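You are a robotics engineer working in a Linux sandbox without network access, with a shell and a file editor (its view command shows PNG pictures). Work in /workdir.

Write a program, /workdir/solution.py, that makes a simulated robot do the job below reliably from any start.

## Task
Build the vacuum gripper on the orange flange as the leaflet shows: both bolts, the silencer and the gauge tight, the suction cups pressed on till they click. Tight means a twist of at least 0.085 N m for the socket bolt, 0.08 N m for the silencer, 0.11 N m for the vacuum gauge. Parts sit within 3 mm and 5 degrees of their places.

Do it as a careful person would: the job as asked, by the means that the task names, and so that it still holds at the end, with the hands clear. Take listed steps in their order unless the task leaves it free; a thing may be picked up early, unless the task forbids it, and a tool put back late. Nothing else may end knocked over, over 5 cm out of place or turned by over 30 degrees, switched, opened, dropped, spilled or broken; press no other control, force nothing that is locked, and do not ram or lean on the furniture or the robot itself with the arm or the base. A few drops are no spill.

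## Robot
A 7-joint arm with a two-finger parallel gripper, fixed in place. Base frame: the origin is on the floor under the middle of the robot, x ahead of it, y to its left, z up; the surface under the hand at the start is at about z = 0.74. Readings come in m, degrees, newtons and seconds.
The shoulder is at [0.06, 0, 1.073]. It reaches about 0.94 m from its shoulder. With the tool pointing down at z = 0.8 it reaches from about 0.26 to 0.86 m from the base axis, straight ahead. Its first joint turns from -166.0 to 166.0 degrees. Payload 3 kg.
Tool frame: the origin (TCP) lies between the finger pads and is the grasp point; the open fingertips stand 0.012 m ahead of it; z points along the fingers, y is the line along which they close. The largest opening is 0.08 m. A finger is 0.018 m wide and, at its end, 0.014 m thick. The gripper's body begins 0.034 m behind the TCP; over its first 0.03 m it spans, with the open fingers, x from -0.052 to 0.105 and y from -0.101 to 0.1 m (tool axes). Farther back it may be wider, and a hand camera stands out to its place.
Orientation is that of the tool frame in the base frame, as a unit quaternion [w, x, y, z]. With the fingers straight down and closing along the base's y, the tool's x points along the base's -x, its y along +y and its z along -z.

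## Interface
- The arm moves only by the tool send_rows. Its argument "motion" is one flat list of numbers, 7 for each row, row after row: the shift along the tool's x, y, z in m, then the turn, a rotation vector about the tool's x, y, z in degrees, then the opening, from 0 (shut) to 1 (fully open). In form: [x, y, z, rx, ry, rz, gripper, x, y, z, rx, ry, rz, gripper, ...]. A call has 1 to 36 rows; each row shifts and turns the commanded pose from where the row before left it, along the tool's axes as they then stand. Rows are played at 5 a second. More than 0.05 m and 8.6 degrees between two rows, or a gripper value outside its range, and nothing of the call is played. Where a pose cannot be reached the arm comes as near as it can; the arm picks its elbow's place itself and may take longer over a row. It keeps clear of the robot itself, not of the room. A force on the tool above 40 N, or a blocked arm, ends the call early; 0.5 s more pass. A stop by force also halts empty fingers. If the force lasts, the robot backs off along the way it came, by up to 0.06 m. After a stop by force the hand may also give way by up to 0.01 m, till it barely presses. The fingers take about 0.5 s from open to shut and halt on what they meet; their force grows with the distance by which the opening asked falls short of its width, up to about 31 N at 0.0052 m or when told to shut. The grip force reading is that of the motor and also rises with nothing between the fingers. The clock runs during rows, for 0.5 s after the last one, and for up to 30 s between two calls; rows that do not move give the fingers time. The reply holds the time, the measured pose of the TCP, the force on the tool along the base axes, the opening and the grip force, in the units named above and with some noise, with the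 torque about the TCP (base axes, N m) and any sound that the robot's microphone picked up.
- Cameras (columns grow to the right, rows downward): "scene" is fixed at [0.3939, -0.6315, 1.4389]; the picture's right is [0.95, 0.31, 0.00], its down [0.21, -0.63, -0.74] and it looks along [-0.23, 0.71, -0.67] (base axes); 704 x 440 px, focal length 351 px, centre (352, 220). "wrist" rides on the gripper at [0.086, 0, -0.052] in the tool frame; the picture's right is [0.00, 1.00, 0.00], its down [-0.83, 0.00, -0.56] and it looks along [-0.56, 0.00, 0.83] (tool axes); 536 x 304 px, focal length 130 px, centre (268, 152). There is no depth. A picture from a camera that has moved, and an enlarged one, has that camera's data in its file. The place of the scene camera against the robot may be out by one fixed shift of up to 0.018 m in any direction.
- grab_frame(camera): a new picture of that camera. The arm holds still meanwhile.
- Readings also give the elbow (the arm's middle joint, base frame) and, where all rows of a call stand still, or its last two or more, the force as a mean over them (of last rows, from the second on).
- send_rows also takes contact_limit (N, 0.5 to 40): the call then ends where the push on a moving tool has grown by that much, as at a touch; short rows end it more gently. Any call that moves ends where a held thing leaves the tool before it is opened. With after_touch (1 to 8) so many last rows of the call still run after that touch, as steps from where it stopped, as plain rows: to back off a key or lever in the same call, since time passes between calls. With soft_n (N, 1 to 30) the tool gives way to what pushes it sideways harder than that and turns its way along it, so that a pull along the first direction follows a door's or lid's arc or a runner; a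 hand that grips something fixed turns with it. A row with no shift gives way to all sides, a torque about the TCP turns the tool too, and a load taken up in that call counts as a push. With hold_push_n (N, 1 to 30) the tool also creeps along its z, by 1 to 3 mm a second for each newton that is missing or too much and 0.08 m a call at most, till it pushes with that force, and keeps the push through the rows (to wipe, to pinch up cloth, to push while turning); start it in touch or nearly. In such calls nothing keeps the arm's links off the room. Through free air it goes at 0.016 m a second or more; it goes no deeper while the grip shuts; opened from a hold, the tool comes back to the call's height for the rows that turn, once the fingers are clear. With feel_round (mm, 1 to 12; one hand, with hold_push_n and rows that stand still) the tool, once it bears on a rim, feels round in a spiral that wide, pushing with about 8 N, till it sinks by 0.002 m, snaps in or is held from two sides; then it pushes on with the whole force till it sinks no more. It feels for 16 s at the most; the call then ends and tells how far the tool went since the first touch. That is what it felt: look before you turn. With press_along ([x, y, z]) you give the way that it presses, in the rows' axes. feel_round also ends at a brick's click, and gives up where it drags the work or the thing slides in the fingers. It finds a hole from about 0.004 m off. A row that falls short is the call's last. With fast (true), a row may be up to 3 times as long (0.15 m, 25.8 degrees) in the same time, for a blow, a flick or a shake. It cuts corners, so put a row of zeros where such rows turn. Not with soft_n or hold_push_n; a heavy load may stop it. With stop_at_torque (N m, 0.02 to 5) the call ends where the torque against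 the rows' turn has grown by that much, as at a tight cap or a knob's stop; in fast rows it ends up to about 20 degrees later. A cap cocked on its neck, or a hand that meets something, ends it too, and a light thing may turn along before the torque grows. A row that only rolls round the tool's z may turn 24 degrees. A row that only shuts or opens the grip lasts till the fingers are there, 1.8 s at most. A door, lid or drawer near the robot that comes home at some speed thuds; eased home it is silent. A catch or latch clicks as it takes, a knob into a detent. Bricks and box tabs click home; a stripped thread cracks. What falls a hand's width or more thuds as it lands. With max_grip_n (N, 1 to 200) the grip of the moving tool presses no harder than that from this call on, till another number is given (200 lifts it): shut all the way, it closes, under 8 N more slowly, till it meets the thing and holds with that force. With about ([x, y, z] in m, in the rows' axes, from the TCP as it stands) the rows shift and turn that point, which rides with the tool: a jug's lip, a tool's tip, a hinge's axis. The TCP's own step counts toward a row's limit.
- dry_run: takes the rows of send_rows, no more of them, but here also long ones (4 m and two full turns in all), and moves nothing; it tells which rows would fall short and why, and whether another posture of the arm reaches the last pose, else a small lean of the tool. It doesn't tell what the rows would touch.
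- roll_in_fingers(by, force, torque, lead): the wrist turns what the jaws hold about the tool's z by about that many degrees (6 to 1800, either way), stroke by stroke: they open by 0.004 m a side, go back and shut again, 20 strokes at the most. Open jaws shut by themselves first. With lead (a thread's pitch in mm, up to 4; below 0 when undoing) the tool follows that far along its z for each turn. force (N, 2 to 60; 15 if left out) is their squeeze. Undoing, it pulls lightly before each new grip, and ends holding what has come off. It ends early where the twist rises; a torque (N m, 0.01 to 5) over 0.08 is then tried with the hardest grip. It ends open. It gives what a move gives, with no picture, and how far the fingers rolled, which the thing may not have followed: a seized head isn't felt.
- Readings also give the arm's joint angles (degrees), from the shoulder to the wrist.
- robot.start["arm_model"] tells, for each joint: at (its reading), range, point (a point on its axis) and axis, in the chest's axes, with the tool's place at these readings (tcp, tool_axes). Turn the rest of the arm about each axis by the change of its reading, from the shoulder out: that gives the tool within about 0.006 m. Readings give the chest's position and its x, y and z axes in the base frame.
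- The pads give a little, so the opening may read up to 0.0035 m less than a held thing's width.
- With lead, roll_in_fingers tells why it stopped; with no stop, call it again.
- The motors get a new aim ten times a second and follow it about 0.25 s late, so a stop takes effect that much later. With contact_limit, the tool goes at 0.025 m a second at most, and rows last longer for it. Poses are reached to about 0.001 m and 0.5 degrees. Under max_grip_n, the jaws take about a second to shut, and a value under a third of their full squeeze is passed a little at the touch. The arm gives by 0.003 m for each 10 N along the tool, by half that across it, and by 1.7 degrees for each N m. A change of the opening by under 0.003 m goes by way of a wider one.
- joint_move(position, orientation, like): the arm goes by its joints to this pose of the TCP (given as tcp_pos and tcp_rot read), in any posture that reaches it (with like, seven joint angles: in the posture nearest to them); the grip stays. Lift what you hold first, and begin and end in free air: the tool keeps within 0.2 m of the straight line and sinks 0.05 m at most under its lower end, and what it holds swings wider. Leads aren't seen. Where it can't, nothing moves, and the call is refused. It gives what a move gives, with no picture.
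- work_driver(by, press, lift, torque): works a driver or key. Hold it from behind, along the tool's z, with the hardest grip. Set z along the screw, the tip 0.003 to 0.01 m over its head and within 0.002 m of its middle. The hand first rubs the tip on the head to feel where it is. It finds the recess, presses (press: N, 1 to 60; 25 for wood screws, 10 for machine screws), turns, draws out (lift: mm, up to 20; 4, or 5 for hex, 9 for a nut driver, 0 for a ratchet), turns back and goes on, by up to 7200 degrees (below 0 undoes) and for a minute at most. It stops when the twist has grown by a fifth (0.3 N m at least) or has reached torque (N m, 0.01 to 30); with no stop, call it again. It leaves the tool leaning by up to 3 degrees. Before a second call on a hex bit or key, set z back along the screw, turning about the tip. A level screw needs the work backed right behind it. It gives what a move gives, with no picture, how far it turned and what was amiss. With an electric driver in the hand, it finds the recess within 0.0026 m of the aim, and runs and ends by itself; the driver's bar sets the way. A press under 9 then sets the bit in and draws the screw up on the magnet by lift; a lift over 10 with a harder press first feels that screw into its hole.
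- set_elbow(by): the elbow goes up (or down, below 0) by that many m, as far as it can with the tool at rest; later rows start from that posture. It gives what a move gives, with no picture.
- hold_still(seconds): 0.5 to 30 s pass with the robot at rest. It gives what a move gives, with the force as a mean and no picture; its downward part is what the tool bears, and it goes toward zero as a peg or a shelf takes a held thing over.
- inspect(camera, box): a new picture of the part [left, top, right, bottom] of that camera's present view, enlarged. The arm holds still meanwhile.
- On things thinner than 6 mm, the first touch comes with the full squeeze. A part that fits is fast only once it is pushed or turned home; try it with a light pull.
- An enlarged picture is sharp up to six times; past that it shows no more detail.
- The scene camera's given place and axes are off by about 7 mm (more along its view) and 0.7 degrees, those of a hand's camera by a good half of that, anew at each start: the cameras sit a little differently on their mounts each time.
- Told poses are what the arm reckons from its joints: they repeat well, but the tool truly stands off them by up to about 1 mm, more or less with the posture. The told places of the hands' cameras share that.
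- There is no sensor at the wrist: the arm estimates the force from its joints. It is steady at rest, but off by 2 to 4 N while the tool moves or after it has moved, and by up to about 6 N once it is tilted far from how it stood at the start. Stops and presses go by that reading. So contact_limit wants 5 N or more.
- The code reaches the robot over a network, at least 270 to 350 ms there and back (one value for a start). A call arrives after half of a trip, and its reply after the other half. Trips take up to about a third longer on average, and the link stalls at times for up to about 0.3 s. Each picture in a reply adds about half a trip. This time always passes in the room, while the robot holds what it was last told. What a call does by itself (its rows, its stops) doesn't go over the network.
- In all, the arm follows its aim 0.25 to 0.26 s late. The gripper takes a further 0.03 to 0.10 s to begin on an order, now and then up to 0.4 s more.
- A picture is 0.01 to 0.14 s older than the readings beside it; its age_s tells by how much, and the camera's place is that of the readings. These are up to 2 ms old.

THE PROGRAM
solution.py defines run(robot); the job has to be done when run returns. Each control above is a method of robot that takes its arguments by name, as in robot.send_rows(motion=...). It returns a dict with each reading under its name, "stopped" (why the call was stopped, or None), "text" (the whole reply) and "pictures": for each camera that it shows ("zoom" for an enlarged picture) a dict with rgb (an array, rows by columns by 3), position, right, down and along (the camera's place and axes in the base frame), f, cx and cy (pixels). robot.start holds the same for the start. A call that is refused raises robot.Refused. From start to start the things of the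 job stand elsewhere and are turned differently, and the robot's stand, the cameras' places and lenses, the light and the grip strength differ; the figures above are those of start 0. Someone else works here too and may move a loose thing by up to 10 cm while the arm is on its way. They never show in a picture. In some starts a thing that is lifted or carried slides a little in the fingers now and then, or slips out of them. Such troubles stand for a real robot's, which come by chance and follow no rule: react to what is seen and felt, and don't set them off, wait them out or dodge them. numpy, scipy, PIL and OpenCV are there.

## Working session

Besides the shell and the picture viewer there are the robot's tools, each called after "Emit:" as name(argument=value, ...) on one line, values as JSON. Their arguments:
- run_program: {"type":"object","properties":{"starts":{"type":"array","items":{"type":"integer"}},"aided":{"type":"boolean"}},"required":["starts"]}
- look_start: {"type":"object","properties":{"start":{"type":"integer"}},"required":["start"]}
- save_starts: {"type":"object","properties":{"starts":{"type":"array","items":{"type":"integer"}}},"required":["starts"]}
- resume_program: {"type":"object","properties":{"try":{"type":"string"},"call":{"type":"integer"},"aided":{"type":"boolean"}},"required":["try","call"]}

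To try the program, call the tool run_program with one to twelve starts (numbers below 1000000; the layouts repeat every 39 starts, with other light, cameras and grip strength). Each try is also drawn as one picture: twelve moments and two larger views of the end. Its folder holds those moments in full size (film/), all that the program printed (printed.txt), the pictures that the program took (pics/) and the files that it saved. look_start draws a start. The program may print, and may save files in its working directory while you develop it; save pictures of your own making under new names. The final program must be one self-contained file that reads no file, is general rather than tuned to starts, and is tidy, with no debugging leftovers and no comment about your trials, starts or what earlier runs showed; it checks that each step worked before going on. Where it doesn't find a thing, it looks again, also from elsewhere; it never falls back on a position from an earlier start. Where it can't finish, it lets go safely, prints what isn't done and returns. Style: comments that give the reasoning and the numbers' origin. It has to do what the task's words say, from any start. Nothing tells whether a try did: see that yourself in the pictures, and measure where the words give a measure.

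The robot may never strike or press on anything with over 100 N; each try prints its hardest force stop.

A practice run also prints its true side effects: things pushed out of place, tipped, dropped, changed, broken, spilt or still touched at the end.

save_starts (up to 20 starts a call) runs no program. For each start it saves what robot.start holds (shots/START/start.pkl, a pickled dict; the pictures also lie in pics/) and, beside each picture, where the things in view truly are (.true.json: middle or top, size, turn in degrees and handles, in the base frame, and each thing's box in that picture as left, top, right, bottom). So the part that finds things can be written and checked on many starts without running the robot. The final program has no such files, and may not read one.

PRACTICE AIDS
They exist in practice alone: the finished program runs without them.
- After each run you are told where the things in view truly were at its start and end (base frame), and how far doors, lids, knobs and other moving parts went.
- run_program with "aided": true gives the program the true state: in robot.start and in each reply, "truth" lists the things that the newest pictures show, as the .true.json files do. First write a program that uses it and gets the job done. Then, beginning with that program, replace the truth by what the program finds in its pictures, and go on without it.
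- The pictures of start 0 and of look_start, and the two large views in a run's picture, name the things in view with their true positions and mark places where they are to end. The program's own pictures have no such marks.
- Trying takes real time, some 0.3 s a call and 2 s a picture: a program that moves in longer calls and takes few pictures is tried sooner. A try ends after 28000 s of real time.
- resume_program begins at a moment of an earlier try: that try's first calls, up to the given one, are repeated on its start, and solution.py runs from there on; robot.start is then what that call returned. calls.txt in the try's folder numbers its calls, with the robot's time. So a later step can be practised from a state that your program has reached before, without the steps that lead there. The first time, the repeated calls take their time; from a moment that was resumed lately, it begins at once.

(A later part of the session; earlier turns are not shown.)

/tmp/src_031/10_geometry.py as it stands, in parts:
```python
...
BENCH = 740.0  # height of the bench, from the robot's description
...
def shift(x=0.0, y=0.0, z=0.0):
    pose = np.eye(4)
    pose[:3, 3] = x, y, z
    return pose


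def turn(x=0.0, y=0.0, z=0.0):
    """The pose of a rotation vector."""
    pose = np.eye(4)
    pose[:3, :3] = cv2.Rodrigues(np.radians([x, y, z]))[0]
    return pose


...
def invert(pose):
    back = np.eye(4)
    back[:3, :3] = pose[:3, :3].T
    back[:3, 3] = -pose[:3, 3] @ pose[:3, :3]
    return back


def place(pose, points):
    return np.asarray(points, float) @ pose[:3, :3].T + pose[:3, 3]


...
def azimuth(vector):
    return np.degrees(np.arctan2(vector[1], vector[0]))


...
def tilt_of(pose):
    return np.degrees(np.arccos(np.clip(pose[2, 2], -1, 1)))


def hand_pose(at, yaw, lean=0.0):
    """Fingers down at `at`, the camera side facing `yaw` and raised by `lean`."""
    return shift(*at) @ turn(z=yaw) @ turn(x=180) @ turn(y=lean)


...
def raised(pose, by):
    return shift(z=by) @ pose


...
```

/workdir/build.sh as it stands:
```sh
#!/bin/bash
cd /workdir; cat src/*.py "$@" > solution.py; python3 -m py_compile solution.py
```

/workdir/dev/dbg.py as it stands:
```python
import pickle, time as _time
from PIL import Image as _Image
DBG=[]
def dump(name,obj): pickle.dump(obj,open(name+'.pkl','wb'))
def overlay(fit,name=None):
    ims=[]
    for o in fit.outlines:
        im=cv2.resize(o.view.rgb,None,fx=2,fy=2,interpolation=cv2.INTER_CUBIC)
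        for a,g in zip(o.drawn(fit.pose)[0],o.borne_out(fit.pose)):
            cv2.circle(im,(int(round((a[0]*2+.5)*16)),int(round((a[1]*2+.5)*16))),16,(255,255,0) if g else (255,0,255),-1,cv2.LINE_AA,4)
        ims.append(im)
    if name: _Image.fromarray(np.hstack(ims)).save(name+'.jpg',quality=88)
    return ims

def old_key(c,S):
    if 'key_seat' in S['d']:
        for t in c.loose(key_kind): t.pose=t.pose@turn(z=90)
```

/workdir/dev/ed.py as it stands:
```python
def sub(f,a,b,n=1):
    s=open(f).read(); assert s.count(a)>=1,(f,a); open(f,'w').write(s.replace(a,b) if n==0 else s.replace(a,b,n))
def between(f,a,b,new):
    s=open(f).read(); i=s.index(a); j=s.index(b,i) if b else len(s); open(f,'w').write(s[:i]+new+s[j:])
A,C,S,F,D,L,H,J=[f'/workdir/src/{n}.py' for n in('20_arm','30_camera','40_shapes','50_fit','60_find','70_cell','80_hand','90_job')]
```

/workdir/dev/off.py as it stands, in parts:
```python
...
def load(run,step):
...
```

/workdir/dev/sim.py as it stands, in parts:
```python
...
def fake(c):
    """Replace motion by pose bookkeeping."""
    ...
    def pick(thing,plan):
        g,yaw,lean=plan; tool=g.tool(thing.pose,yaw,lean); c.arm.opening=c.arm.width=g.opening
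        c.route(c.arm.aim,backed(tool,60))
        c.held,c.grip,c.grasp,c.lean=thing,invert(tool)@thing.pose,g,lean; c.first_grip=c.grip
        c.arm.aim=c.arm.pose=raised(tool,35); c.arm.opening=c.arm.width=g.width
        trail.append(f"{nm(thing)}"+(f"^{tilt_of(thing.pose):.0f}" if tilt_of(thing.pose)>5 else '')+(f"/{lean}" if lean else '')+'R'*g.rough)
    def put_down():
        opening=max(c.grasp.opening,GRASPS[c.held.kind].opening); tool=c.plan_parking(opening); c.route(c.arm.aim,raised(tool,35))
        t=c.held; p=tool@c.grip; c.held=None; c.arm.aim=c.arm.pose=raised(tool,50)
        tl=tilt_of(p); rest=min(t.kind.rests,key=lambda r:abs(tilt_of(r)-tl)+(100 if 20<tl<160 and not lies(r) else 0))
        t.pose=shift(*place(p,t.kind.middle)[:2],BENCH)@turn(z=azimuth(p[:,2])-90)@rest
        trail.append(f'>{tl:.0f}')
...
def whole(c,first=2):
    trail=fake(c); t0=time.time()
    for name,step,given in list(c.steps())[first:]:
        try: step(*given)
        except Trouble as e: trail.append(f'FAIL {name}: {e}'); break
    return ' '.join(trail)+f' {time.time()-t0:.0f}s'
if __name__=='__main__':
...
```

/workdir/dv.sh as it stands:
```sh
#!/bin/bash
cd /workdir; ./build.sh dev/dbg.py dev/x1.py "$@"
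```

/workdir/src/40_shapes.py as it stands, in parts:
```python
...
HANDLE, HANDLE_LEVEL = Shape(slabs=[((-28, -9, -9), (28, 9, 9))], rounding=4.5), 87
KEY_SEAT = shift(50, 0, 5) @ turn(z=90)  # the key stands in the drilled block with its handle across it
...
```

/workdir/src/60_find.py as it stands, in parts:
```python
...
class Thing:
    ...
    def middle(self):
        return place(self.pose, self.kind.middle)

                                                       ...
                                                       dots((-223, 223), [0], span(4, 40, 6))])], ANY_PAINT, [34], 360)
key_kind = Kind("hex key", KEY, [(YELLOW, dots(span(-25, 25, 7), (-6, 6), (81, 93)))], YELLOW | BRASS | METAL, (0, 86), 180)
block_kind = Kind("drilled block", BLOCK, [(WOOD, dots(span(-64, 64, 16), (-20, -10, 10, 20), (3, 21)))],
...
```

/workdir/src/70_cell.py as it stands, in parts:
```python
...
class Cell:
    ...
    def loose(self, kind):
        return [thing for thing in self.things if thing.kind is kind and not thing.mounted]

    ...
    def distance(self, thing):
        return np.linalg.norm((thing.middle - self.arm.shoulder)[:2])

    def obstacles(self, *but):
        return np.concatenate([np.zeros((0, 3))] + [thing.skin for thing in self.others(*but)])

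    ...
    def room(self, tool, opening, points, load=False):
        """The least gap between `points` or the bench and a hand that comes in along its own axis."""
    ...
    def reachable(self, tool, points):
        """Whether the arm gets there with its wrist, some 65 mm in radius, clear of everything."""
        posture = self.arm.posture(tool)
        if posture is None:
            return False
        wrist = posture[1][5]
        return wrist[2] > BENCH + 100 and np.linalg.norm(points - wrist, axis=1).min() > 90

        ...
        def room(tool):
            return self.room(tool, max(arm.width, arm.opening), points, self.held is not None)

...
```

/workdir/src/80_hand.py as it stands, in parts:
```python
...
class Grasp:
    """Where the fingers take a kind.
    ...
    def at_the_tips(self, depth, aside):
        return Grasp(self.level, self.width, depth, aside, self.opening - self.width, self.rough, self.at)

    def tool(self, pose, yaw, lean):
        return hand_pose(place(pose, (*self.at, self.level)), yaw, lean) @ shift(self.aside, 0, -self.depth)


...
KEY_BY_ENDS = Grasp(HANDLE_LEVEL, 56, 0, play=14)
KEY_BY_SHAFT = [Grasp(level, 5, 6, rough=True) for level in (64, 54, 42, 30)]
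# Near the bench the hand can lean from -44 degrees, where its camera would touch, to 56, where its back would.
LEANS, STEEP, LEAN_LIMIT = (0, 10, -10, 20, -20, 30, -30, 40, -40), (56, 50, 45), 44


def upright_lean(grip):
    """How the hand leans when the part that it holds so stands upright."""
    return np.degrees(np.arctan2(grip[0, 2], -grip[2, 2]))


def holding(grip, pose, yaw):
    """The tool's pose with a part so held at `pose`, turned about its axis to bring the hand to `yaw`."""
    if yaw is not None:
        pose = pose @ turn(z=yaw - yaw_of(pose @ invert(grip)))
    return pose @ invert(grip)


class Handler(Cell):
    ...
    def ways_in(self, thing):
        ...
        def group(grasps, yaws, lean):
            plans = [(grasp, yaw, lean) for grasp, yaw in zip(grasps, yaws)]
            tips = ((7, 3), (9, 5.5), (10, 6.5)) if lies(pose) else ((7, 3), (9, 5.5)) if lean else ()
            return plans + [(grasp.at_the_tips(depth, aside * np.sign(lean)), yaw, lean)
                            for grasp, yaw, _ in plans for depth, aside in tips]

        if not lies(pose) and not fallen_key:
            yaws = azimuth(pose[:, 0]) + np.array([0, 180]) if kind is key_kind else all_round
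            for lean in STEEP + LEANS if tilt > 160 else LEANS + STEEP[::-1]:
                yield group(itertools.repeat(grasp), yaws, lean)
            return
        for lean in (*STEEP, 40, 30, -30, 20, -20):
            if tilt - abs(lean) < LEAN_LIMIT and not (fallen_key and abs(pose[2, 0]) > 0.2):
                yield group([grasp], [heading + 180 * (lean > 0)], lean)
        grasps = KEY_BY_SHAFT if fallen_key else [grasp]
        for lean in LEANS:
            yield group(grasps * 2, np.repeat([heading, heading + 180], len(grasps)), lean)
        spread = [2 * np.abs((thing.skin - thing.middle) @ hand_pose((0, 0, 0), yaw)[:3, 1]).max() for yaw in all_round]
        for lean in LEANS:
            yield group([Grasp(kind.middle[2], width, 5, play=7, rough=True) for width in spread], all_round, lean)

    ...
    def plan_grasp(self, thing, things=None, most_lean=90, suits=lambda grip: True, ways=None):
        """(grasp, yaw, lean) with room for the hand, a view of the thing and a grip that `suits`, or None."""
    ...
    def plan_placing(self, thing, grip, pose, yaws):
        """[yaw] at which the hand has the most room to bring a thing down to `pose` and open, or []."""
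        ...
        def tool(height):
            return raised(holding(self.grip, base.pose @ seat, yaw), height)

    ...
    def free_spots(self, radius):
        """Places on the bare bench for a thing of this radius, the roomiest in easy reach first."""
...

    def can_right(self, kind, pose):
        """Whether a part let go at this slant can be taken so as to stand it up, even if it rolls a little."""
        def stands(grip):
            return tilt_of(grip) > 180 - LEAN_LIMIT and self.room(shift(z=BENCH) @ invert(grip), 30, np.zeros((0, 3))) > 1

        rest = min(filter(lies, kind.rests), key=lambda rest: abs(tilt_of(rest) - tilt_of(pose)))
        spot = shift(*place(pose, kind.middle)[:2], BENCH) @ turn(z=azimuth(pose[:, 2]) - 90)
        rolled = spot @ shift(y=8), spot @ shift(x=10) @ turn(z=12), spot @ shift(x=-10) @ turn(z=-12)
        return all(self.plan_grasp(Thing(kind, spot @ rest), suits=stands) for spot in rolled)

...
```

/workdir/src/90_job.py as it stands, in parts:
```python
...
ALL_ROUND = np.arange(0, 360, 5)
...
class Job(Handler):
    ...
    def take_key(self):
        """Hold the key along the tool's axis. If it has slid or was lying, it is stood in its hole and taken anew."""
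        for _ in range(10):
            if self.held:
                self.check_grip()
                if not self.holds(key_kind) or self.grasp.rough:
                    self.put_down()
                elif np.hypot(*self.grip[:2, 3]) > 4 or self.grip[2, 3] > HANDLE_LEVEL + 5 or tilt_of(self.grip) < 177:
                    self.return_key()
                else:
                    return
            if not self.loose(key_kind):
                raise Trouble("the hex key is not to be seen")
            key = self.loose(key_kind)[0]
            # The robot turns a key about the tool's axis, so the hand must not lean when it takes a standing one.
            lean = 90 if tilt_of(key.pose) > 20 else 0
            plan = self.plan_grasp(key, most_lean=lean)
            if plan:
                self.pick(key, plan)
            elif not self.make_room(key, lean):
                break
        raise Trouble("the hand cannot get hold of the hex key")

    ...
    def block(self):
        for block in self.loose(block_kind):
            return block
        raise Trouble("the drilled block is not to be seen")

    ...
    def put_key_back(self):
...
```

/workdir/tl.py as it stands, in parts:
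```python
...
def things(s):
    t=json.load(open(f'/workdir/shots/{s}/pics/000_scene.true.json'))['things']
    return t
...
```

```bash
cd /workdir; grep -v "^     [a-z][a-z ]* \[" runs/032_start20/log.txt | cut -c1-150 | grep -v "^     tcp\|home_in\|bring [A-Z]" | head -150
```

```text
> recover  t=337 call=150
> survey t=342
 o1 find_fallen_key KEY 0.79 [-0.05  0.02  0.01  0.45  0.1   0.1 ]
==== 6 tightening bolt 1 t=360 call=173 [ 41.  40.  17.  69. -12.  72.  13.]
> pick hex key t=360 call=173 [440. 517. 832.] tilt 105 yaw -88 lean 0 depth 10 ROUGH
 o3 fit_resting KEY 0.98 [ 0.1   0.41 -0.03  1.29  0.52  0.34]
 o4 fit_resting KEY 0.98 [ 0.11  0.08 -0.03  1.29  0.52  0.34]
 o5 fit_resting KEY 0.98 [-0.03  0.22  0.44 -1.13 -0.01 -0.07]
 o6 fit_resting KEY 0.58 [-0.28 -0.33  0.52  0.14  0.22  0.68]
 o7 fit_resting KEY 0.96 [ 0.03 -0.09  0.1   0.05 -0.31 -0.1 ]
 o8 fit_resting KEY 0.96 [ 0.06 -0.07 -0.22 -0.15 -0.61 -0.2 ]
> put_down  t=395 call=184
  t=404.1 send_rows {'contact_limit': 10} 
> let_go  t=404 call=187
> survey t=410
 o9 find_fallen_key KEY 0.71 [-0.95 -0.59 -0.07 -0.02  0.33  0.08]
> pick hex key t=431 call=213 [158. 651. 749.] tilt 90 yaw -11 lean 0 depth 6 ROUGH
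 o11 fit_resting KEY 0.69 [ 0.1   0.14 -0.99 -0.63  0.12  0.42]
 o12 fit_resting KEY 0.71 [-0.18  0.07 -0.97  0.7  -0.09 -0.04]
 o13 fit_resting KEY 0.59 [ 0.02  0.01 -0.13 -0.98  0.12  0.63]
 o14 fit_resting KEY 0.58 [-0.27 -0.29 -0.42 -0.31  2.91  0.71]
 o15 fit_resting KEY 0.70 [ 0.03  0.08  0.12 -0.41 -0.12 -0.06]
 o16 fit_resting KEY 0.64 [ 0.05  0.13  0.17  0.07 -0.15 -0.17]
> put_down  t=466 call=228
  t=473.1 send_rows {'contact_limit': 10} 
> let_go  t=473 call=231
> survey t=476
 o17 find_fallen_key KEY 0.75 [ 0.88  0.28  0.11  0.25 -0.44 -0.36]
> pick hex key t=497 call=255 [163. 652. 749.] tilt 90 yaw -11 lean 0 depth 6 ROUGH
 o19 fit_resting KEY 0.66 [-0.33  0.55 -1.03 -1.59  0.73  0.63]
 o20 fit_resting KEY 0.57 [-0.23  0.1  -0.89  1.14  0.36 -0.3 ]
 o21 fit_resting KEY 0.63 [-0.4   0.09 -1.01 -0.13  1.07  0.34]
 o22 fit_resting KEY 0.64 [-0.32  0.39 -0.24  1.98  2.17 -0.22]
 o23 fit_resting KEY 0.63 [ 0.08 -0.12 -0.16 -0.19 -0.01  0.16]
 o24 fit_resting KEY 0.58 [ 0.13 -0.16  0.27 -0.32 -0.08  0.13]
> put_down  t=525 call=264
  t=531.9 send_rows {'contact_limit': 10} 
> let_go  t=532 call=267
> survey t=535
 o25 find_fallen_key KEY 0.77 [ 0.48 -0.01  0.25 -0.13  0.01  0.15]
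> pick hex key t=552 call=289 [164. 651. 749.] tilt 90 yaw -11 lean 0 depth 6 ROUGH
 o27 fit_resting KEY 0.62 [-0.03 -0.05 -0.71 -1.94  0.83  0.51]
 o28 fit_resting KEY 0.62 [-0.01 -0.07 -0.7  -1.94  0.84  0.5 ]
 o29 fit_resting KEY 0.62 [-0.04  0.   -0.33 -1.68  0.25  0.43]
 o30 fit_resting KEY 0.69 [-0.17 -0.08 -0.09 -0.94  2.82  0.46]
 o31 fit_resting KEY 0.65 [-0.01  0.07  0.2   0.14 -0.01  0.05]
 o32 fit_resting KEY 0.63 [ 0.05  0.08  0.33  0.15 -0.28  0.05]
> put_down  t=582 call=300
  t=589.5 send_rows {'contact_limit': 10} 
> let_go  t=590 call=303
> survey t=593
 o33 find_fallen_key KEY 0.76 [ 0.41 -0.09  0.25  0.07  0.03 -0.04]
> pick hex key t=611 call=326 [163. 650. 749.] tilt 90 yaw -11 lean 0 depth 6 ROUGH
 o35 fit_resting KEY 0.62 [ 0.09  0.08 -0.72 -1.32  0.29  0.37]
 o36 fit_resting KEY 0.62 [ 0.11  0.1  -0.72 -1.33  0.29  0.37]
 o37 fit_resting KEY 0.66 [ 0.07  0.11 -0.44 -1.25  0.03  0.43]
 o38 fit_resting KEY 0.70 [-0.16 -0.04 -0.43 -0.77  2.54  0.31]
 o39 fit_resting KEY 0.66 [ 0.06  0.07  0.6  -0.01 -0.39  0.11]
 o40 fit_resting KEY 0.63 [ 0.04 -0.02  0.34  0.05  0.37  0.03]
> put_down  t=639 call=335
  t=645.8 send_rows {'contact_limit': 10} 
> let_go  t=646 call=338
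> survey t=649
 o41 find_fallen_key KEY 0.79 [ 1.07  0.64 -0.25  0.06 -0.6  -0.17]
> pick hex key t=668 call=360 [164. 650. 750.] tilt 90 yaw -11 lean 0 depth 6 ROUGH
 o43 fit_resting KEY 0.58 [-0.12  0.46 -1.08 -1.79  1.23  0.83]
 o44 fit_resting KEY 0.59 [-0.11 -0.13 -1.22 -1.63  1.04  0.77]
 o45 fit_resting KEY 0.64 [-0.3  -0.06 -0.76  0.13  1.4   0.54]
 o46 fit_resting KEY 0.65 [-0.26 -0.18 -0.41 -0.58  3.73  0.63]
 o47 fit_resting KEY 0.62 [-0.11 -0.22  0.7  -0.6   0.63  0.2 ]
 o48 fit_resting KEY 0.60 [ 0.05  0.07  0.04  0.31  0.05 -0.08]
> put_down  t=698 call=371
  t=705.3 send_rows {'contact_limit': 10} 
> let_go  t=705 call=374
> survey t=709
 o49 find_fallen_key KEY 0.67 [ 0.61  0.72 -0.15  0.06 -0.41  0.12]
> pick hex key t=726 call=396 [163. 652. 750.] tilt 90 yaw -12 lean 0 depth 6 ROUGH
 o51 fit_resting KEY 0.77 [ 0.01  0.2  -0.88 -1.19  0.77  0.64]
 o52 fit_resting KEY 0.72 [-0.28 -0.01 -0.87 -0.46  0.6   0.44]
 o53 fit_resting KEY 0.72 [ 0.01  0.26 -0.38 -0.97  0.43  0.28]
 o54 fit_resting KEY 0.73 [-0.26 -0.16 -0.21 -0.87  2.5   1.07]
 o55 fit_resting KEY 0.81 [-0.11  0.05 -0.01 -0.4  -0.16  0.07]
 o56 fit_resting KEY 0.74 [-0.01  0.06  0.25 -0.32 -0.15 -0.1 ]
> put_down  t=755 call=407
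  t=762.5 send_rows {'contact_limit': 10} 
> let_go  t=762 call=410
> survey t=766
 o57 find_fallen_key KEY 0.76 [ 1.04  0.42  0.03  0.01 -0.58  0.  ]
> pick hex key t=783 call=432 [163. 652. 750.] tilt 90 yaw -11 lean 0 depth 6 ROUGH
 o59 fit_resting KEY 0.61 [-0.47  0.36 -1.14 -1.61  0.81  0.77]
 o60 fit_resting KEY 0.58 [-0.01  0.28 -1.09  1.26  0.28 -0.19]
 o61 fit_resting KEY 0.61 [-0.47  0.29 -1.46 -2.37  0.7   0.15]
 o62 fit_resting KEY 0.64 [-0.46  0.2  -0.31  2.24  2.3  -0.11]
 o63 fit_resting KEY 0.61 [ 0.05  0.11 -0.06  0.04 -0.32 -0.12]
 o64 fit_resting KEY 0.60 [ 0.04 -0.09  0.58 -0.49  0.23  0.  ]
> put_down  t=813 call=443
  t=819.8 send_rows {'contact_limit': 10} 
> let_go  t=820 call=446
> survey t=823
 o65 find_fallen_key KEY 0.74 [ 0.78  0.01  0.43  0.12 -0.08 -0.01]
> pick hex key t=841 call=469 [162. 652. 749.] tilt 90 yaw 169 lean 50 depth 10
 o67 fit_resting KEY 0.55 [-0.7   0.05 -0.25 -2.38  0.99  0.9 ]
 o68 fit_resting KEY 0.55 [-0.06  0.05 -0.29 -2.34  1.    0.86]
 o69 fit_resting KEY 0.55 [-0.58 -0.04 -0.77  0.13  1.81  0.69]
 o70 fit_resting KEY 0.62 [-0.34 -0.03 -0.66 -0.73  2.76  0.59]
 o71 fit_resting KEY 0.49 [ 1.04 -0.32  1.3  -0.49 -1.85  0.07]
 o72 fit_resting KEY 0.57 [-0.08 -0.41  0.47  1.53  0.08 -0.52]
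 o73 check_grip KEY 0.94 [-0.09  0.1   0.43  0.05  0.05 -0.23]
 o74 check_grip KEY 0.89 [-0.09  0.02  0.55  0.   -0.71  0.01]
> bring drilled block t=873 call=484
 o75 check_grip KEY 0.43 [ 0.03 -0.08  0.03  0.12  0.92 -0.64]
 o76 check_grip KEY 0.93 [ 0.91 -0.01 -0.42  0.06 -0.13 -0.04]
 o78 check_grip KEY 0.94 [ 0.09  0.02 -0.04  0.06 -0.1   0.09]
 o80 check_grip KEY 0.95 [ 0.08  0.   -0.11  0.04  0.07  0.08]
  t=893.1 send_rows {'contact_limit': 7} 
> let_go  t=893 call=497
> pick hex key t=897 call=499 [624. 404. 793.] tilt 0 yaw -55 lean 0 depth 0
 o81 fit_resting KEY 0.27 [-0.21 -0.51 -0.06 -0.49 -0.55  1.34]
 o82 fit_resting KEY 0.57 [-0.1   0.2  -0.61  0.1  -0.32 -0.33]
 o83 fit_resting KEY 0.87 [-1.69 -0.1  -1.03 -0.21  2.23  0.09]
 o84 fit_resting KEY 0.87 [-0.08  1.51 -0.85  1.28 -0.44  0.07]
 o85 fit_resting KEY 0.84 [-0.16  0.3   0.39  0.7   0.51 -0.1 ]
 o86 check_grip KEY 0.37 [ 0.   -0.35  0.21 -0.35  0.23  1.14]
 o87 check_grip KEY 0.96 [ 0.03  0.31  0.95  0.09 -0.37 -0.98]
!! TROUBLE the hand cannot get hold of the hex key ['work', 'attempt', 'tighten_bolt', 'take_key']
> recover  t=914 call=511
 o88 check_grip KEY 0.82 [ 0.    0.14  0.17  0.09 -0.25 -0.25]
 o89 check_grip KEY 0.90 [-0.27  0.13  0.35  0.06 -0.22 -0.23]
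> survey t=918
 o91 check_grip KEY 0.91 [-0.11 -0.03  0.29  0.03 -0.19 -0.06]
> bring drilled block t=935 call=535
 o92 check_grip KEY 0.88 [-0.07  0.06  0.32  0.12 -0.15 -0.01]
 o94 check_grip KEY 0.84 [ 0.02  0.05  0.01  0.12 -0.31 -0.2 ]
 o96 check_grip KEY 0.84 [-0.07 -0.02  0.25 -0.01 -0.05  0.05]
  t=955.4 send_rows {'contact_limit': 7} 
> let_go  t=955 call=544
> pick hex key t=959 call=546 [624. 404. 793.] tilt 0 yaw -134 lean 0 depth 0
 o97 fit_resting KEY 0.26 [ 0.87  0.34  0.26 -0.05  0.6  -0.17]
 o98 fit_resting KEY 0.85 [-1.14 -0.91 -0.34 -1.4   2.15 -0.57]
 o99 fit_resting KEY 0.96 [ 0.24 -0.01  0.09  0.38 -0.6  -0.3 ]
 o100 fit_resting KEY 0.62 [-0.13  0.03  0.21  0.01  0.08 -0.06]
 o101 fit_resting KEY 0.71 [ 0.9   0.84 -0.41  0.32 -0.72 -0.28]
 o102 check_grip KEY 0.94 [-0.1  -0.03  0.15  0.53 -0.1  -0.38]
 o103 check_grip KEY 0.96 [-0.11 -0.03  0.15  0.5  -0.05 -0.39]
> bring gripper plate t=972 call=559
 o104 check_grip KEY 0.94 [-0.14 -0.03  0.15  0.52 -0.1  -0.48]
 o106 check_grip KEY 0.92 [-0.1  -0.03  0.19  0.43  0.34 -0.32]
 o108 check_grip KEY 0.94 [-0.1  -0.03  0.22  0.45  0.06 -0.31]
  t=1044.8 work_driver {'by': 3600, 'press': 10, 'lift': 5, 'torque': 0.25} 
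 o109 check_grip KEY 0.96 [-0.06  0.04  0.19 -0.17  0.62 -0.42]
```

```bash
cd /workdir; cat > /tmp/e.py <<'E'
exec(open('/workdir/dev/ed.py').read())
sub(D,"(0, 86), 180)","(0, 90), 180)")
sub(H,'''LEANS, STEEP, LEAN_LIMIT = (0, 10, -10, 20, -20, 30, -30, 40, -40), (56, 50, 45), 44

''','''LEANS, STEEP, LEAN_LIMIT = (0, 10, -10, 20, -20, 30, -30, 40, -40), (56, 50, 45), 44


def lean_limit(kind):
    """How far the hand may lean when it stands a thing up; the key is so tall that the bench is less in the way."""
    return 54 if kind is key_kind else LEAN_LIMIT

''')
sub(H,'''        for lean in (*STEEP, 40, 30, -30, 20, -20):
            if tilt - abs(lean) < LEAN_LIMIT and''','''        for lean in (*STEEP, 40, -40, 30, -30, 20, -20):
            if tilt - abs(lean) < lean_limit(kind) and''')
sub(H,'''            return tilt_of(grip) > 180 - LEAN_LIMIT and self.room(''','''            return tilt_of(grip) > 180 - lean_limit(kind) and self.room(''')
sub(J,'''            lean = 90 if tilt_of(key.pose) > 20 else 0
            plan = self.plan_grasp(key, most_lean=lean)
''','''            lean, hole = 90 if tilt_of(key.pose) > 20 else 0, self.block().pose @ KEY_SEAT
            plan = self.plan_grasp(key, most_lean=lean, suits=lambda grip: (
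                not lean or tilt_of(grip) < 180 - lean_limit(key_kind) or self.plan_placing(key, grip, hole, ALL_ROUND)))
''')
E
python3 /tmp/e.py; cat > /tmp/t2.py <<'E'
__name__='x'
exec(open('/workdir/dev/sim.py').read())
rng=np.random.default_rng(1)
for r in (21,22,23,24,26,28,29,30,31,20,25,18):
  for k in range(2):
    c=load(f'031_start{r}',6); key=c.loose(key_kind)[0]; c.things.remove(key)
    while True:
        p=c.plate.middle+rng.uniform(0,1)*(key.middle-c.plate.middle)+rng.normal(size=3)*60
        pose=shift(p[0],p[1],BENCH)@turn(z=rng.uniform(0,360))@key_kind.rests[1]
        t=Thing(key_kind,pose)
        if cKDTree(c.obstacles()).query(t.skin)[0].min()>3 and place(invert(c.bench),p)[1]<150: break
    c.things.append(t); tr=fake(c); t0=time.time()
    try: c.take_key(); c.put_key_back()
    except Trouble as e: tr.append(str(e))
    print(r,round(c.distance(Thing(key_kind,pose))),*tr,f'{time.time()-t0:.0f}s',flush=True)
E
python3 /tmp/t2.py
```

```text
21 709 key^90/20R >90 key^90/45 key 11s
21 715 key^90R >90 key^90/45 key 10s
22 622 key^90/-20R >90 key^90/56 key 35s
22 725 key^90R >90 key^90/45 key 12s
23 814 key^90/10R >90 key^90/45 key 31s
23 788 key^90R >90 key^90R >90 key^90R >90 key^90R >90 key^90R >90 key^90R >90 key^90R >90 key^90R >90 key^90R >90 key^90R the hand cannot get hold of the hex key 68s
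24 664 key^90/-20R >90 key^90/50 key 21s
24 678 key^90/-10R >90 key^90/40 key 8s
26 595 key^90R >90 key^90/40 key 41s
26 845 key^90/50 key 3s
28 608 key^90/-10R >90 key^90/56 key 23s
28 808 key^90/10R >90 key^90/56 key 21s
29 778 key^90R >90 key^90/50 cup >0 SLIDE key 55/20 key 27s
29 604 key^90/-30R >90 key^90/45 cup >0 SLIDE key 55/20 key 32s
30 804 key^90/10R >90 key^90R >90 key^90R >90 key^90R >90 key^90R >90 key^90R >90 key^90R >90 key^90R >90 key^90R >90 key^90R the hand cannot get hold of the hex key 109s
30 728 key^90R >90 key^90R >90 key^90R >90 key^90R >90 key^90R >90 key^90R >90 key^90R >90 key^90R >90 key^90R >90 key^90R the hand cannot get hold of the hex key 85s
31 522 key^90R >90 key^90/45 key 10s
31 807 key^90R >90 key^90/45 key 11s
Still running in the background as job /tmp/bash_jobs.1000/1451bde199d3 (pid 8656).
```

```bash
cd /workdir; kill -- -$(cat /tmp/bash_jobs.1000/1451bde199d3/pid); cat > /tmp/t3.py <<'E'
__name__='x'
exec(open('/workdir/dev/sim.py').read())
for r in (23,30,29,21,18):
    c=load(f'031_start{r}',6); key=c.loose(key_kind)[0]; hole=c.block().pose@KEY_SEAT
    out=[]
    for lean in (-54,-50,-45,-40,-34,-25,34,40,50):
        g=KEY_BY_ENDS.at_the_tips(7,3); tool=g.tool(hole,azimuth(hole[:,0])+90,lean); grip=invert(tool)@hole
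        pts=c.obstacles(key); n=m=0
        for yaw in ALL_ROUND:
            t=holding(grip,hole,yaw)
            if min(c.room(raised(t,b),54,pts) for b in (0,12,30))>1:
                n+=1; m+=c.reachable(t,pts) and c.reachable(raised(t,100),pts)
        out.append((lean,n,int(m)))
    print(r,round(c.distance(key)),out)
E
python3 /tmp/t3.py
```

```text
23 700 [(-54, 63, 8), (-50, 65, 10), (-45, 67, 15), (-40, 72, 15), (-34, 72, 23), (-25, 72, 54), (34, 72, 35), (40, 72, 26), (50, 72, 20)]
30 706 [(-54, 55, 9), (-50, 59, 9), (-45, 63, 14), (-40, 72, 14), (-34, 72, 25), (-25, 72, 50), (34, 72, 34), (40, 72, 25), (50, 72, 19)]
29 841 [(-54, 53, 9), (-50, 56, 10), (-45, 61, 12), (-40, 66, 27), (-34, 72, 26), (-25, 72, 25), (34, 72, 19), (40, 72, 19), (50, 72, 8)]
21 725 [(-54, 58, 7), (-50, 62, 9), (-45, 69, 13), (-40, 72, 14), (-34, 72, 26), (-25, 72, 46), (34, 72, 34), (40, 72, 24), (50, 72, 20)]
18 760 [(-54, 58, 7), (-50, 61, 10), (-45, 66, 12), (-40, 66, 13), (-34, 72, 39), (-25, 72, 42), (34, 72, 34), (40, 72, 20), (50, 72, 18)]
```

```bash
cd /workdir; cat > /tmp/t3.py <<'E'
__name__='x'
exec(open('/workdir/dev/sim.py').read())
for r in (30,):
    c=load(f'031_start{r}',6); key=c.loose(key_kind)[0]; c.things.remove(key)
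    allsp=c.free_spots(48); sp=allsp[:400:4]; print(r,len(allsp),c.arm.shoulder,sp[::12].round())
    for s in list(sp[::33])+list(allsp[400::150]):
        row=[]
        for sw in range(0,360,30):
            t=Thing(key_kind,shift(*s)@turn(z=azimuth(c.arm.shoulder-s)+sw-90)@key_kind.rests[1])
            p=c.plan_grasp(t,suits=lambda grip:tilt_of(grip)>126)
            row.append(p and p[2])
        print(s.round(),round(np.linalg.norm((s-c.arm.shoulder)[:2])),row)
E
python3 /tmp/t3.py
```

```text
30 105 [  60.    -0.1 1073. ] [[201. 633. 740.]
 [176. 761. 740.]
 [697. 265. 740.]]
[201. 633. 740.] 649 [40, None, 40, 40, 40, 40, None, 40, 40, 56, 40, 40]
```

```bash
cd /workdir; cat > /tmp/t3.py <<'E'
__name__='x'
exec(open('/workdir/dev/sim.py').read())
c=load(f'031_start30',6); key=c.loose(key_kind)[0]; c.things.remove(key)
t=Thing(key_kind,shift(201,633,740)@turn(z=azimuth(c.arm.shoulder-[201,633,0])+30-90)@key_kind.rests[1]); c.things.append(t); tr=fake(c)
cr=c.can_right
def f(k,p):
    r=cr(k,p); print('can_right',place(p,k.middle).round(),round(azimuth(p[:,2])),r); return r
c.can_right=f
p=c.plan_grasp(t); print(p[0].__dict__,p[1:]); c.pick(t,p); c.put_down(); print(t.middle,azimuth(t.pose[:,2]))
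p=c.plan_grasp(t); print(p[0].__dict__,p[1:])
grip=invert(p[0].tool(t.pose,*p[1:]))@t.pose; print(tilt_of(grip),c.plan_placing(t,grip,c.block().pose@KEY_SEAT,ALL_ROUND))
E
python3 /tmp/t3.py | tail -12
```

```text
{'level': 64, 'width': 5, 'depth': 6, 'aside': 0.0, 'opening': 15.0, 'rough': True, 'at': (0, 0)} (np.float64(-72.55563561110847), 0)
can_right [207. 659. 751.] -103 True
[206.76 658.53 749.  ] -102.5621201609857
{'level': 64, 'width': 5, 'depth': 6, 'aside': 0.0, 'opening': 15.0, 'rough': True, 'at': (0, 0)} (np.float64(-102.5621201609857), 0)
90.00000000000001 []
```

```bash
cd /workdir; cat > /tmp/e.py <<'E'
exec(open('/workdir/dev/ed.py').read())
between(J,"            # The robot turns a key about the tool's axis","            if plan:\n                self.pick(key",'''            # The robot turns a key about the tool's axis, so the hand must not lean when it takes a standing one.
            lean = 90 if tilt_of(key.pose) > 20 else 0
            plan = lean and self.plan_grasp(key, suits=lambda grip: tilt_of(grip) > 180 - lean_limit(key_kind) and bool(
                self.plan_placing(key, grip, self.block().pose @ KEY_SEAT, ALL_ROUND)))
            plan = plan or self.plan_grasp(key, most_lean=lean)
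''')
E
python3 /tmp/e.py; sed -i 's/for r in (21,22,23,24,26,28,29,30,31,20,25,18)/for r in (21,22,23,30,20,25,18)/' /tmp/t2.py; python3 /tmp/t2.py
```

```text
21 709 key^90/40R >90 key^90/56 key 80s
21 715 key^90R >90 key^90/45 key 96s
22 622 key^90/-20R >90 key^90/56 key 112s
22 725 key^90/40R >90 key^90/45 key 24s
23 814 key^90/40R >90 key^90/40 key 42s
Still running in the background as job /tmp/bash_jobs.1000/5276bf2858fd (pid 8834).
```

```bash
cd /workdir; kill -- -$(cat /tmp/bash_jobs.1000/5276bf2858fd/pid); cat > /tmp/e.py <<'E'
exec(open('/workdir/dev/ed.py').read())
between(J,"            # The robot turns a key about the tool's axis","            if plan:\n                self.pick(key",'''            # The robot turns a key about the tool's axis, so the hand must not lean when it takes a standing one.
            lean = 90 if tilt_of(key.pose) > 20 else 0
            plan = (self.plan_grasp(key, most_lean=lean, suits=lambda grip: can_stand(key_kind, grip))
                    or self.plan_grasp(key, most_lean=lean))
''')
sub(H,'''        for lean in LEANS:
            yield group(grasps * 2,''','''        for lean in LEANS[:7] if fallen_key else LEANS:
            yield group(grasps * 2,''')
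sub(H,'''    return 54 if kind is key_kind else LEAN_LIMIT

''','''    return 54 if kind is key_kind else LEAN_LIMIT


def can_stand(kind, grip):
    return tilt_of(grip) > 180 - lean_limit(kind)

''')
sub(H,"return tilt_of(grip) > 180 - lean_limit(kind) and self.room(","return can_stand(kind, grip) and self.room(")
E
python3 /tmp/e.py; timeout 550 python3 /tmp/t2.py
```

```text
21 709 key^90/40R >90 key^90/56 key 3s
21 715 key^90R >90 key^90/45 key 3s
22 622 key^90/-20R >90 key^90/56 key 8s
22 725 key^90R >90 key^90/45 key 2s
23 814 key^90/40R >90 key^90/40 key 2s
23 788 key^90R >90 key^90/40R >90 key^90/40R >90 key^90/40R >90 key^90/40R >90 key^90/40R >90 key^90/40R >90 key^90/40R >90 key^90/40R >90 key^90/40R the hand cannot get hold of the hex key 8s
30 583 key^90/20R >90 key^90/45 key 7s
30 702 key^90R >90 key^90/40R >90 key^90/40R >90 key^90/40R >90 key^90/40R >90 key^90/40R >90 key^90/40R >90 key^90/40R >90 key^90/40R >90 key^90/40R the hand cannot get hold of the hex key 14s
20 555 key^90/10R >90 key^90/40R >90 key^90/40R >90 key^90/40R >90 key^90/40R >90 key^90/40R >90 key^90/40R >90 key^90/40R >90 key^90/40R >90 key^90/40R the hand cannot get hold of the hex key 12s
20 511 key^90R >90 key^90/40R >90 key^90/40R >90 key^90/40R >90 key^90/40R >90 key^90/40R >90 key^90/40R >90 key^90/40R >90 key^90/40R >90 key^90/40R the hand cannot get hold of the hex key 12s
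25 839 key^90/20R >90 key^90/56 key 6s
25 815 key^90/10R >90 key^90/50 key 3s
18 607 key^90/-10R >90 key^90/40 key 5s
18 769 key^90/10R >90 key^90/40R >90 key^90/45 key 7s
```

```bash
cd /workdir; cat > /tmp/e.py <<'E'
exec(open('/workdir/dev/ed.py').read())
sub(H,'''        for lean in LEANS:
            yield group([Grasp(kind.middle[2]''','''        for lean in () if fallen_key else LEANS:
            yield group([Grasp(kind.middle[2]''')
E
python3 /tmp/e.py; timeout 550 python3 /tmp/t2.py
```

```text
21 709 key^90/20R >90 key^90/56 key 4s
21 715 key^90R >90 key^90/56 key 3s
22 622 the hand cannot get hold of the hex key 5s
22 725 key^90R >90 key^90/56 key 5s
23 814 the hand cannot get hold of the hex key 10s
23 788 key^90R >90 key^90/40 key 2s
30 583 the hand cannot get hold of the hex key 5s
30 702 key^90R >90 key^90/50 key 3s
20 555 key^90/10R >90 key^90/45 key 3s
20 511 key^90R >90 key^90/56 key 3s
25 839 the hand cannot get hold of the hex key 6s
25 815 key^90/10R >90 key^90/50 key 2s
18 607 the hand cannot get hold of the hex key 5s
18 769 the hand cannot get hold of the hex key 6s
```

```bash
cd /workdir; cat > /tmp/e.py <<'E'
exec(open('/workdir/dev/ed.py').read())
between(H,"# A fallen key is taken by the ends","# Near the bench the hand can lean",'''# A fallen key is taken by the ends of its handle, which lets it be stood up. Failing that it is
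# moved by its shaft or by one arm of its handle; these grasps come with the hand's yaw against the shaft.
KEY_BY_ENDS = Grasp(HANDLE_LEVEL, 56, 0, play=14)
KEY_ROUGHLY = [(Grasp(level, 5 + abs(swing) / 2, 6, rough=True), swing + back)
               for level in (62, 48, 30) for swing in (0, 25, -25, 50, -50) for back in (0, 180)]
KEY_ROUGHLY += [(Grasp(HANDLE_LEVEL, 18, 5, rough=True, at=(x, 0)), yaw) for x in (17, -17) for yaw in (90, -90)]
''')
between(H,"        grasps = KEY_BY_SHAFT if","    def ways_to_slide",'''        if fallen_key:
            for lean in LEANS[:7]:
                yield group([grasp for grasp, _ in KEY_ROUGHLY], [heading + yaw for _, yaw in KEY_ROUGHLY], lean)
            return
        for lean in LEANS:
            yield group([grasp] * 2, [heading, heading + 180], lean)
        spread = [2 * np.abs((thing.skin - thing.middle) @ hand_pose((0, 0, 0), yaw)[:3, 1]).max() for yaw in all_round]
        for lean in LEANS:
            yield group([Grasp(kind.middle[2], width, 5, play=7, rough=True) for width in spread], all_round, lean)

''')
E
python3 /tmp/e.py; timeout 550 python3 /tmp/t2.py
```

```text
21 709 key^90R >90 key^90/56 key 3s
21 715 key^90/10R >90 key^90/56 key 5s
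22 622 key^90/30R >90 key^90R >90 key^90/56 key 49s
22 725 key^90R >90 key^90/56 key 8s
23 814 key^90R >90 key^90/56 key 2s
23 788 key^90R >90 key^90/40 key 3s
30 583 the hand cannot get hold of the hex key 21s
30 702 key^90R >90 key^90/50 key 4s
20 555 key^90R >90 key^90/56 key 4s
20 511 key^90R >90 key^90/56 key 4s
25 839 key^90/20R >90 key^90/56 key 3s
25 815 key^90/10R >90 key^90/50 key 4s
18 607 key^90R >90 key^90/50 key 15s
18 769 the hand cannot get hold of the hex key 21s
```

```bash
cd /workdir; ./dv.sh; rm -rf /tmp/src_033; cp -r src /tmp/src_033
```

```text
(no output)
```

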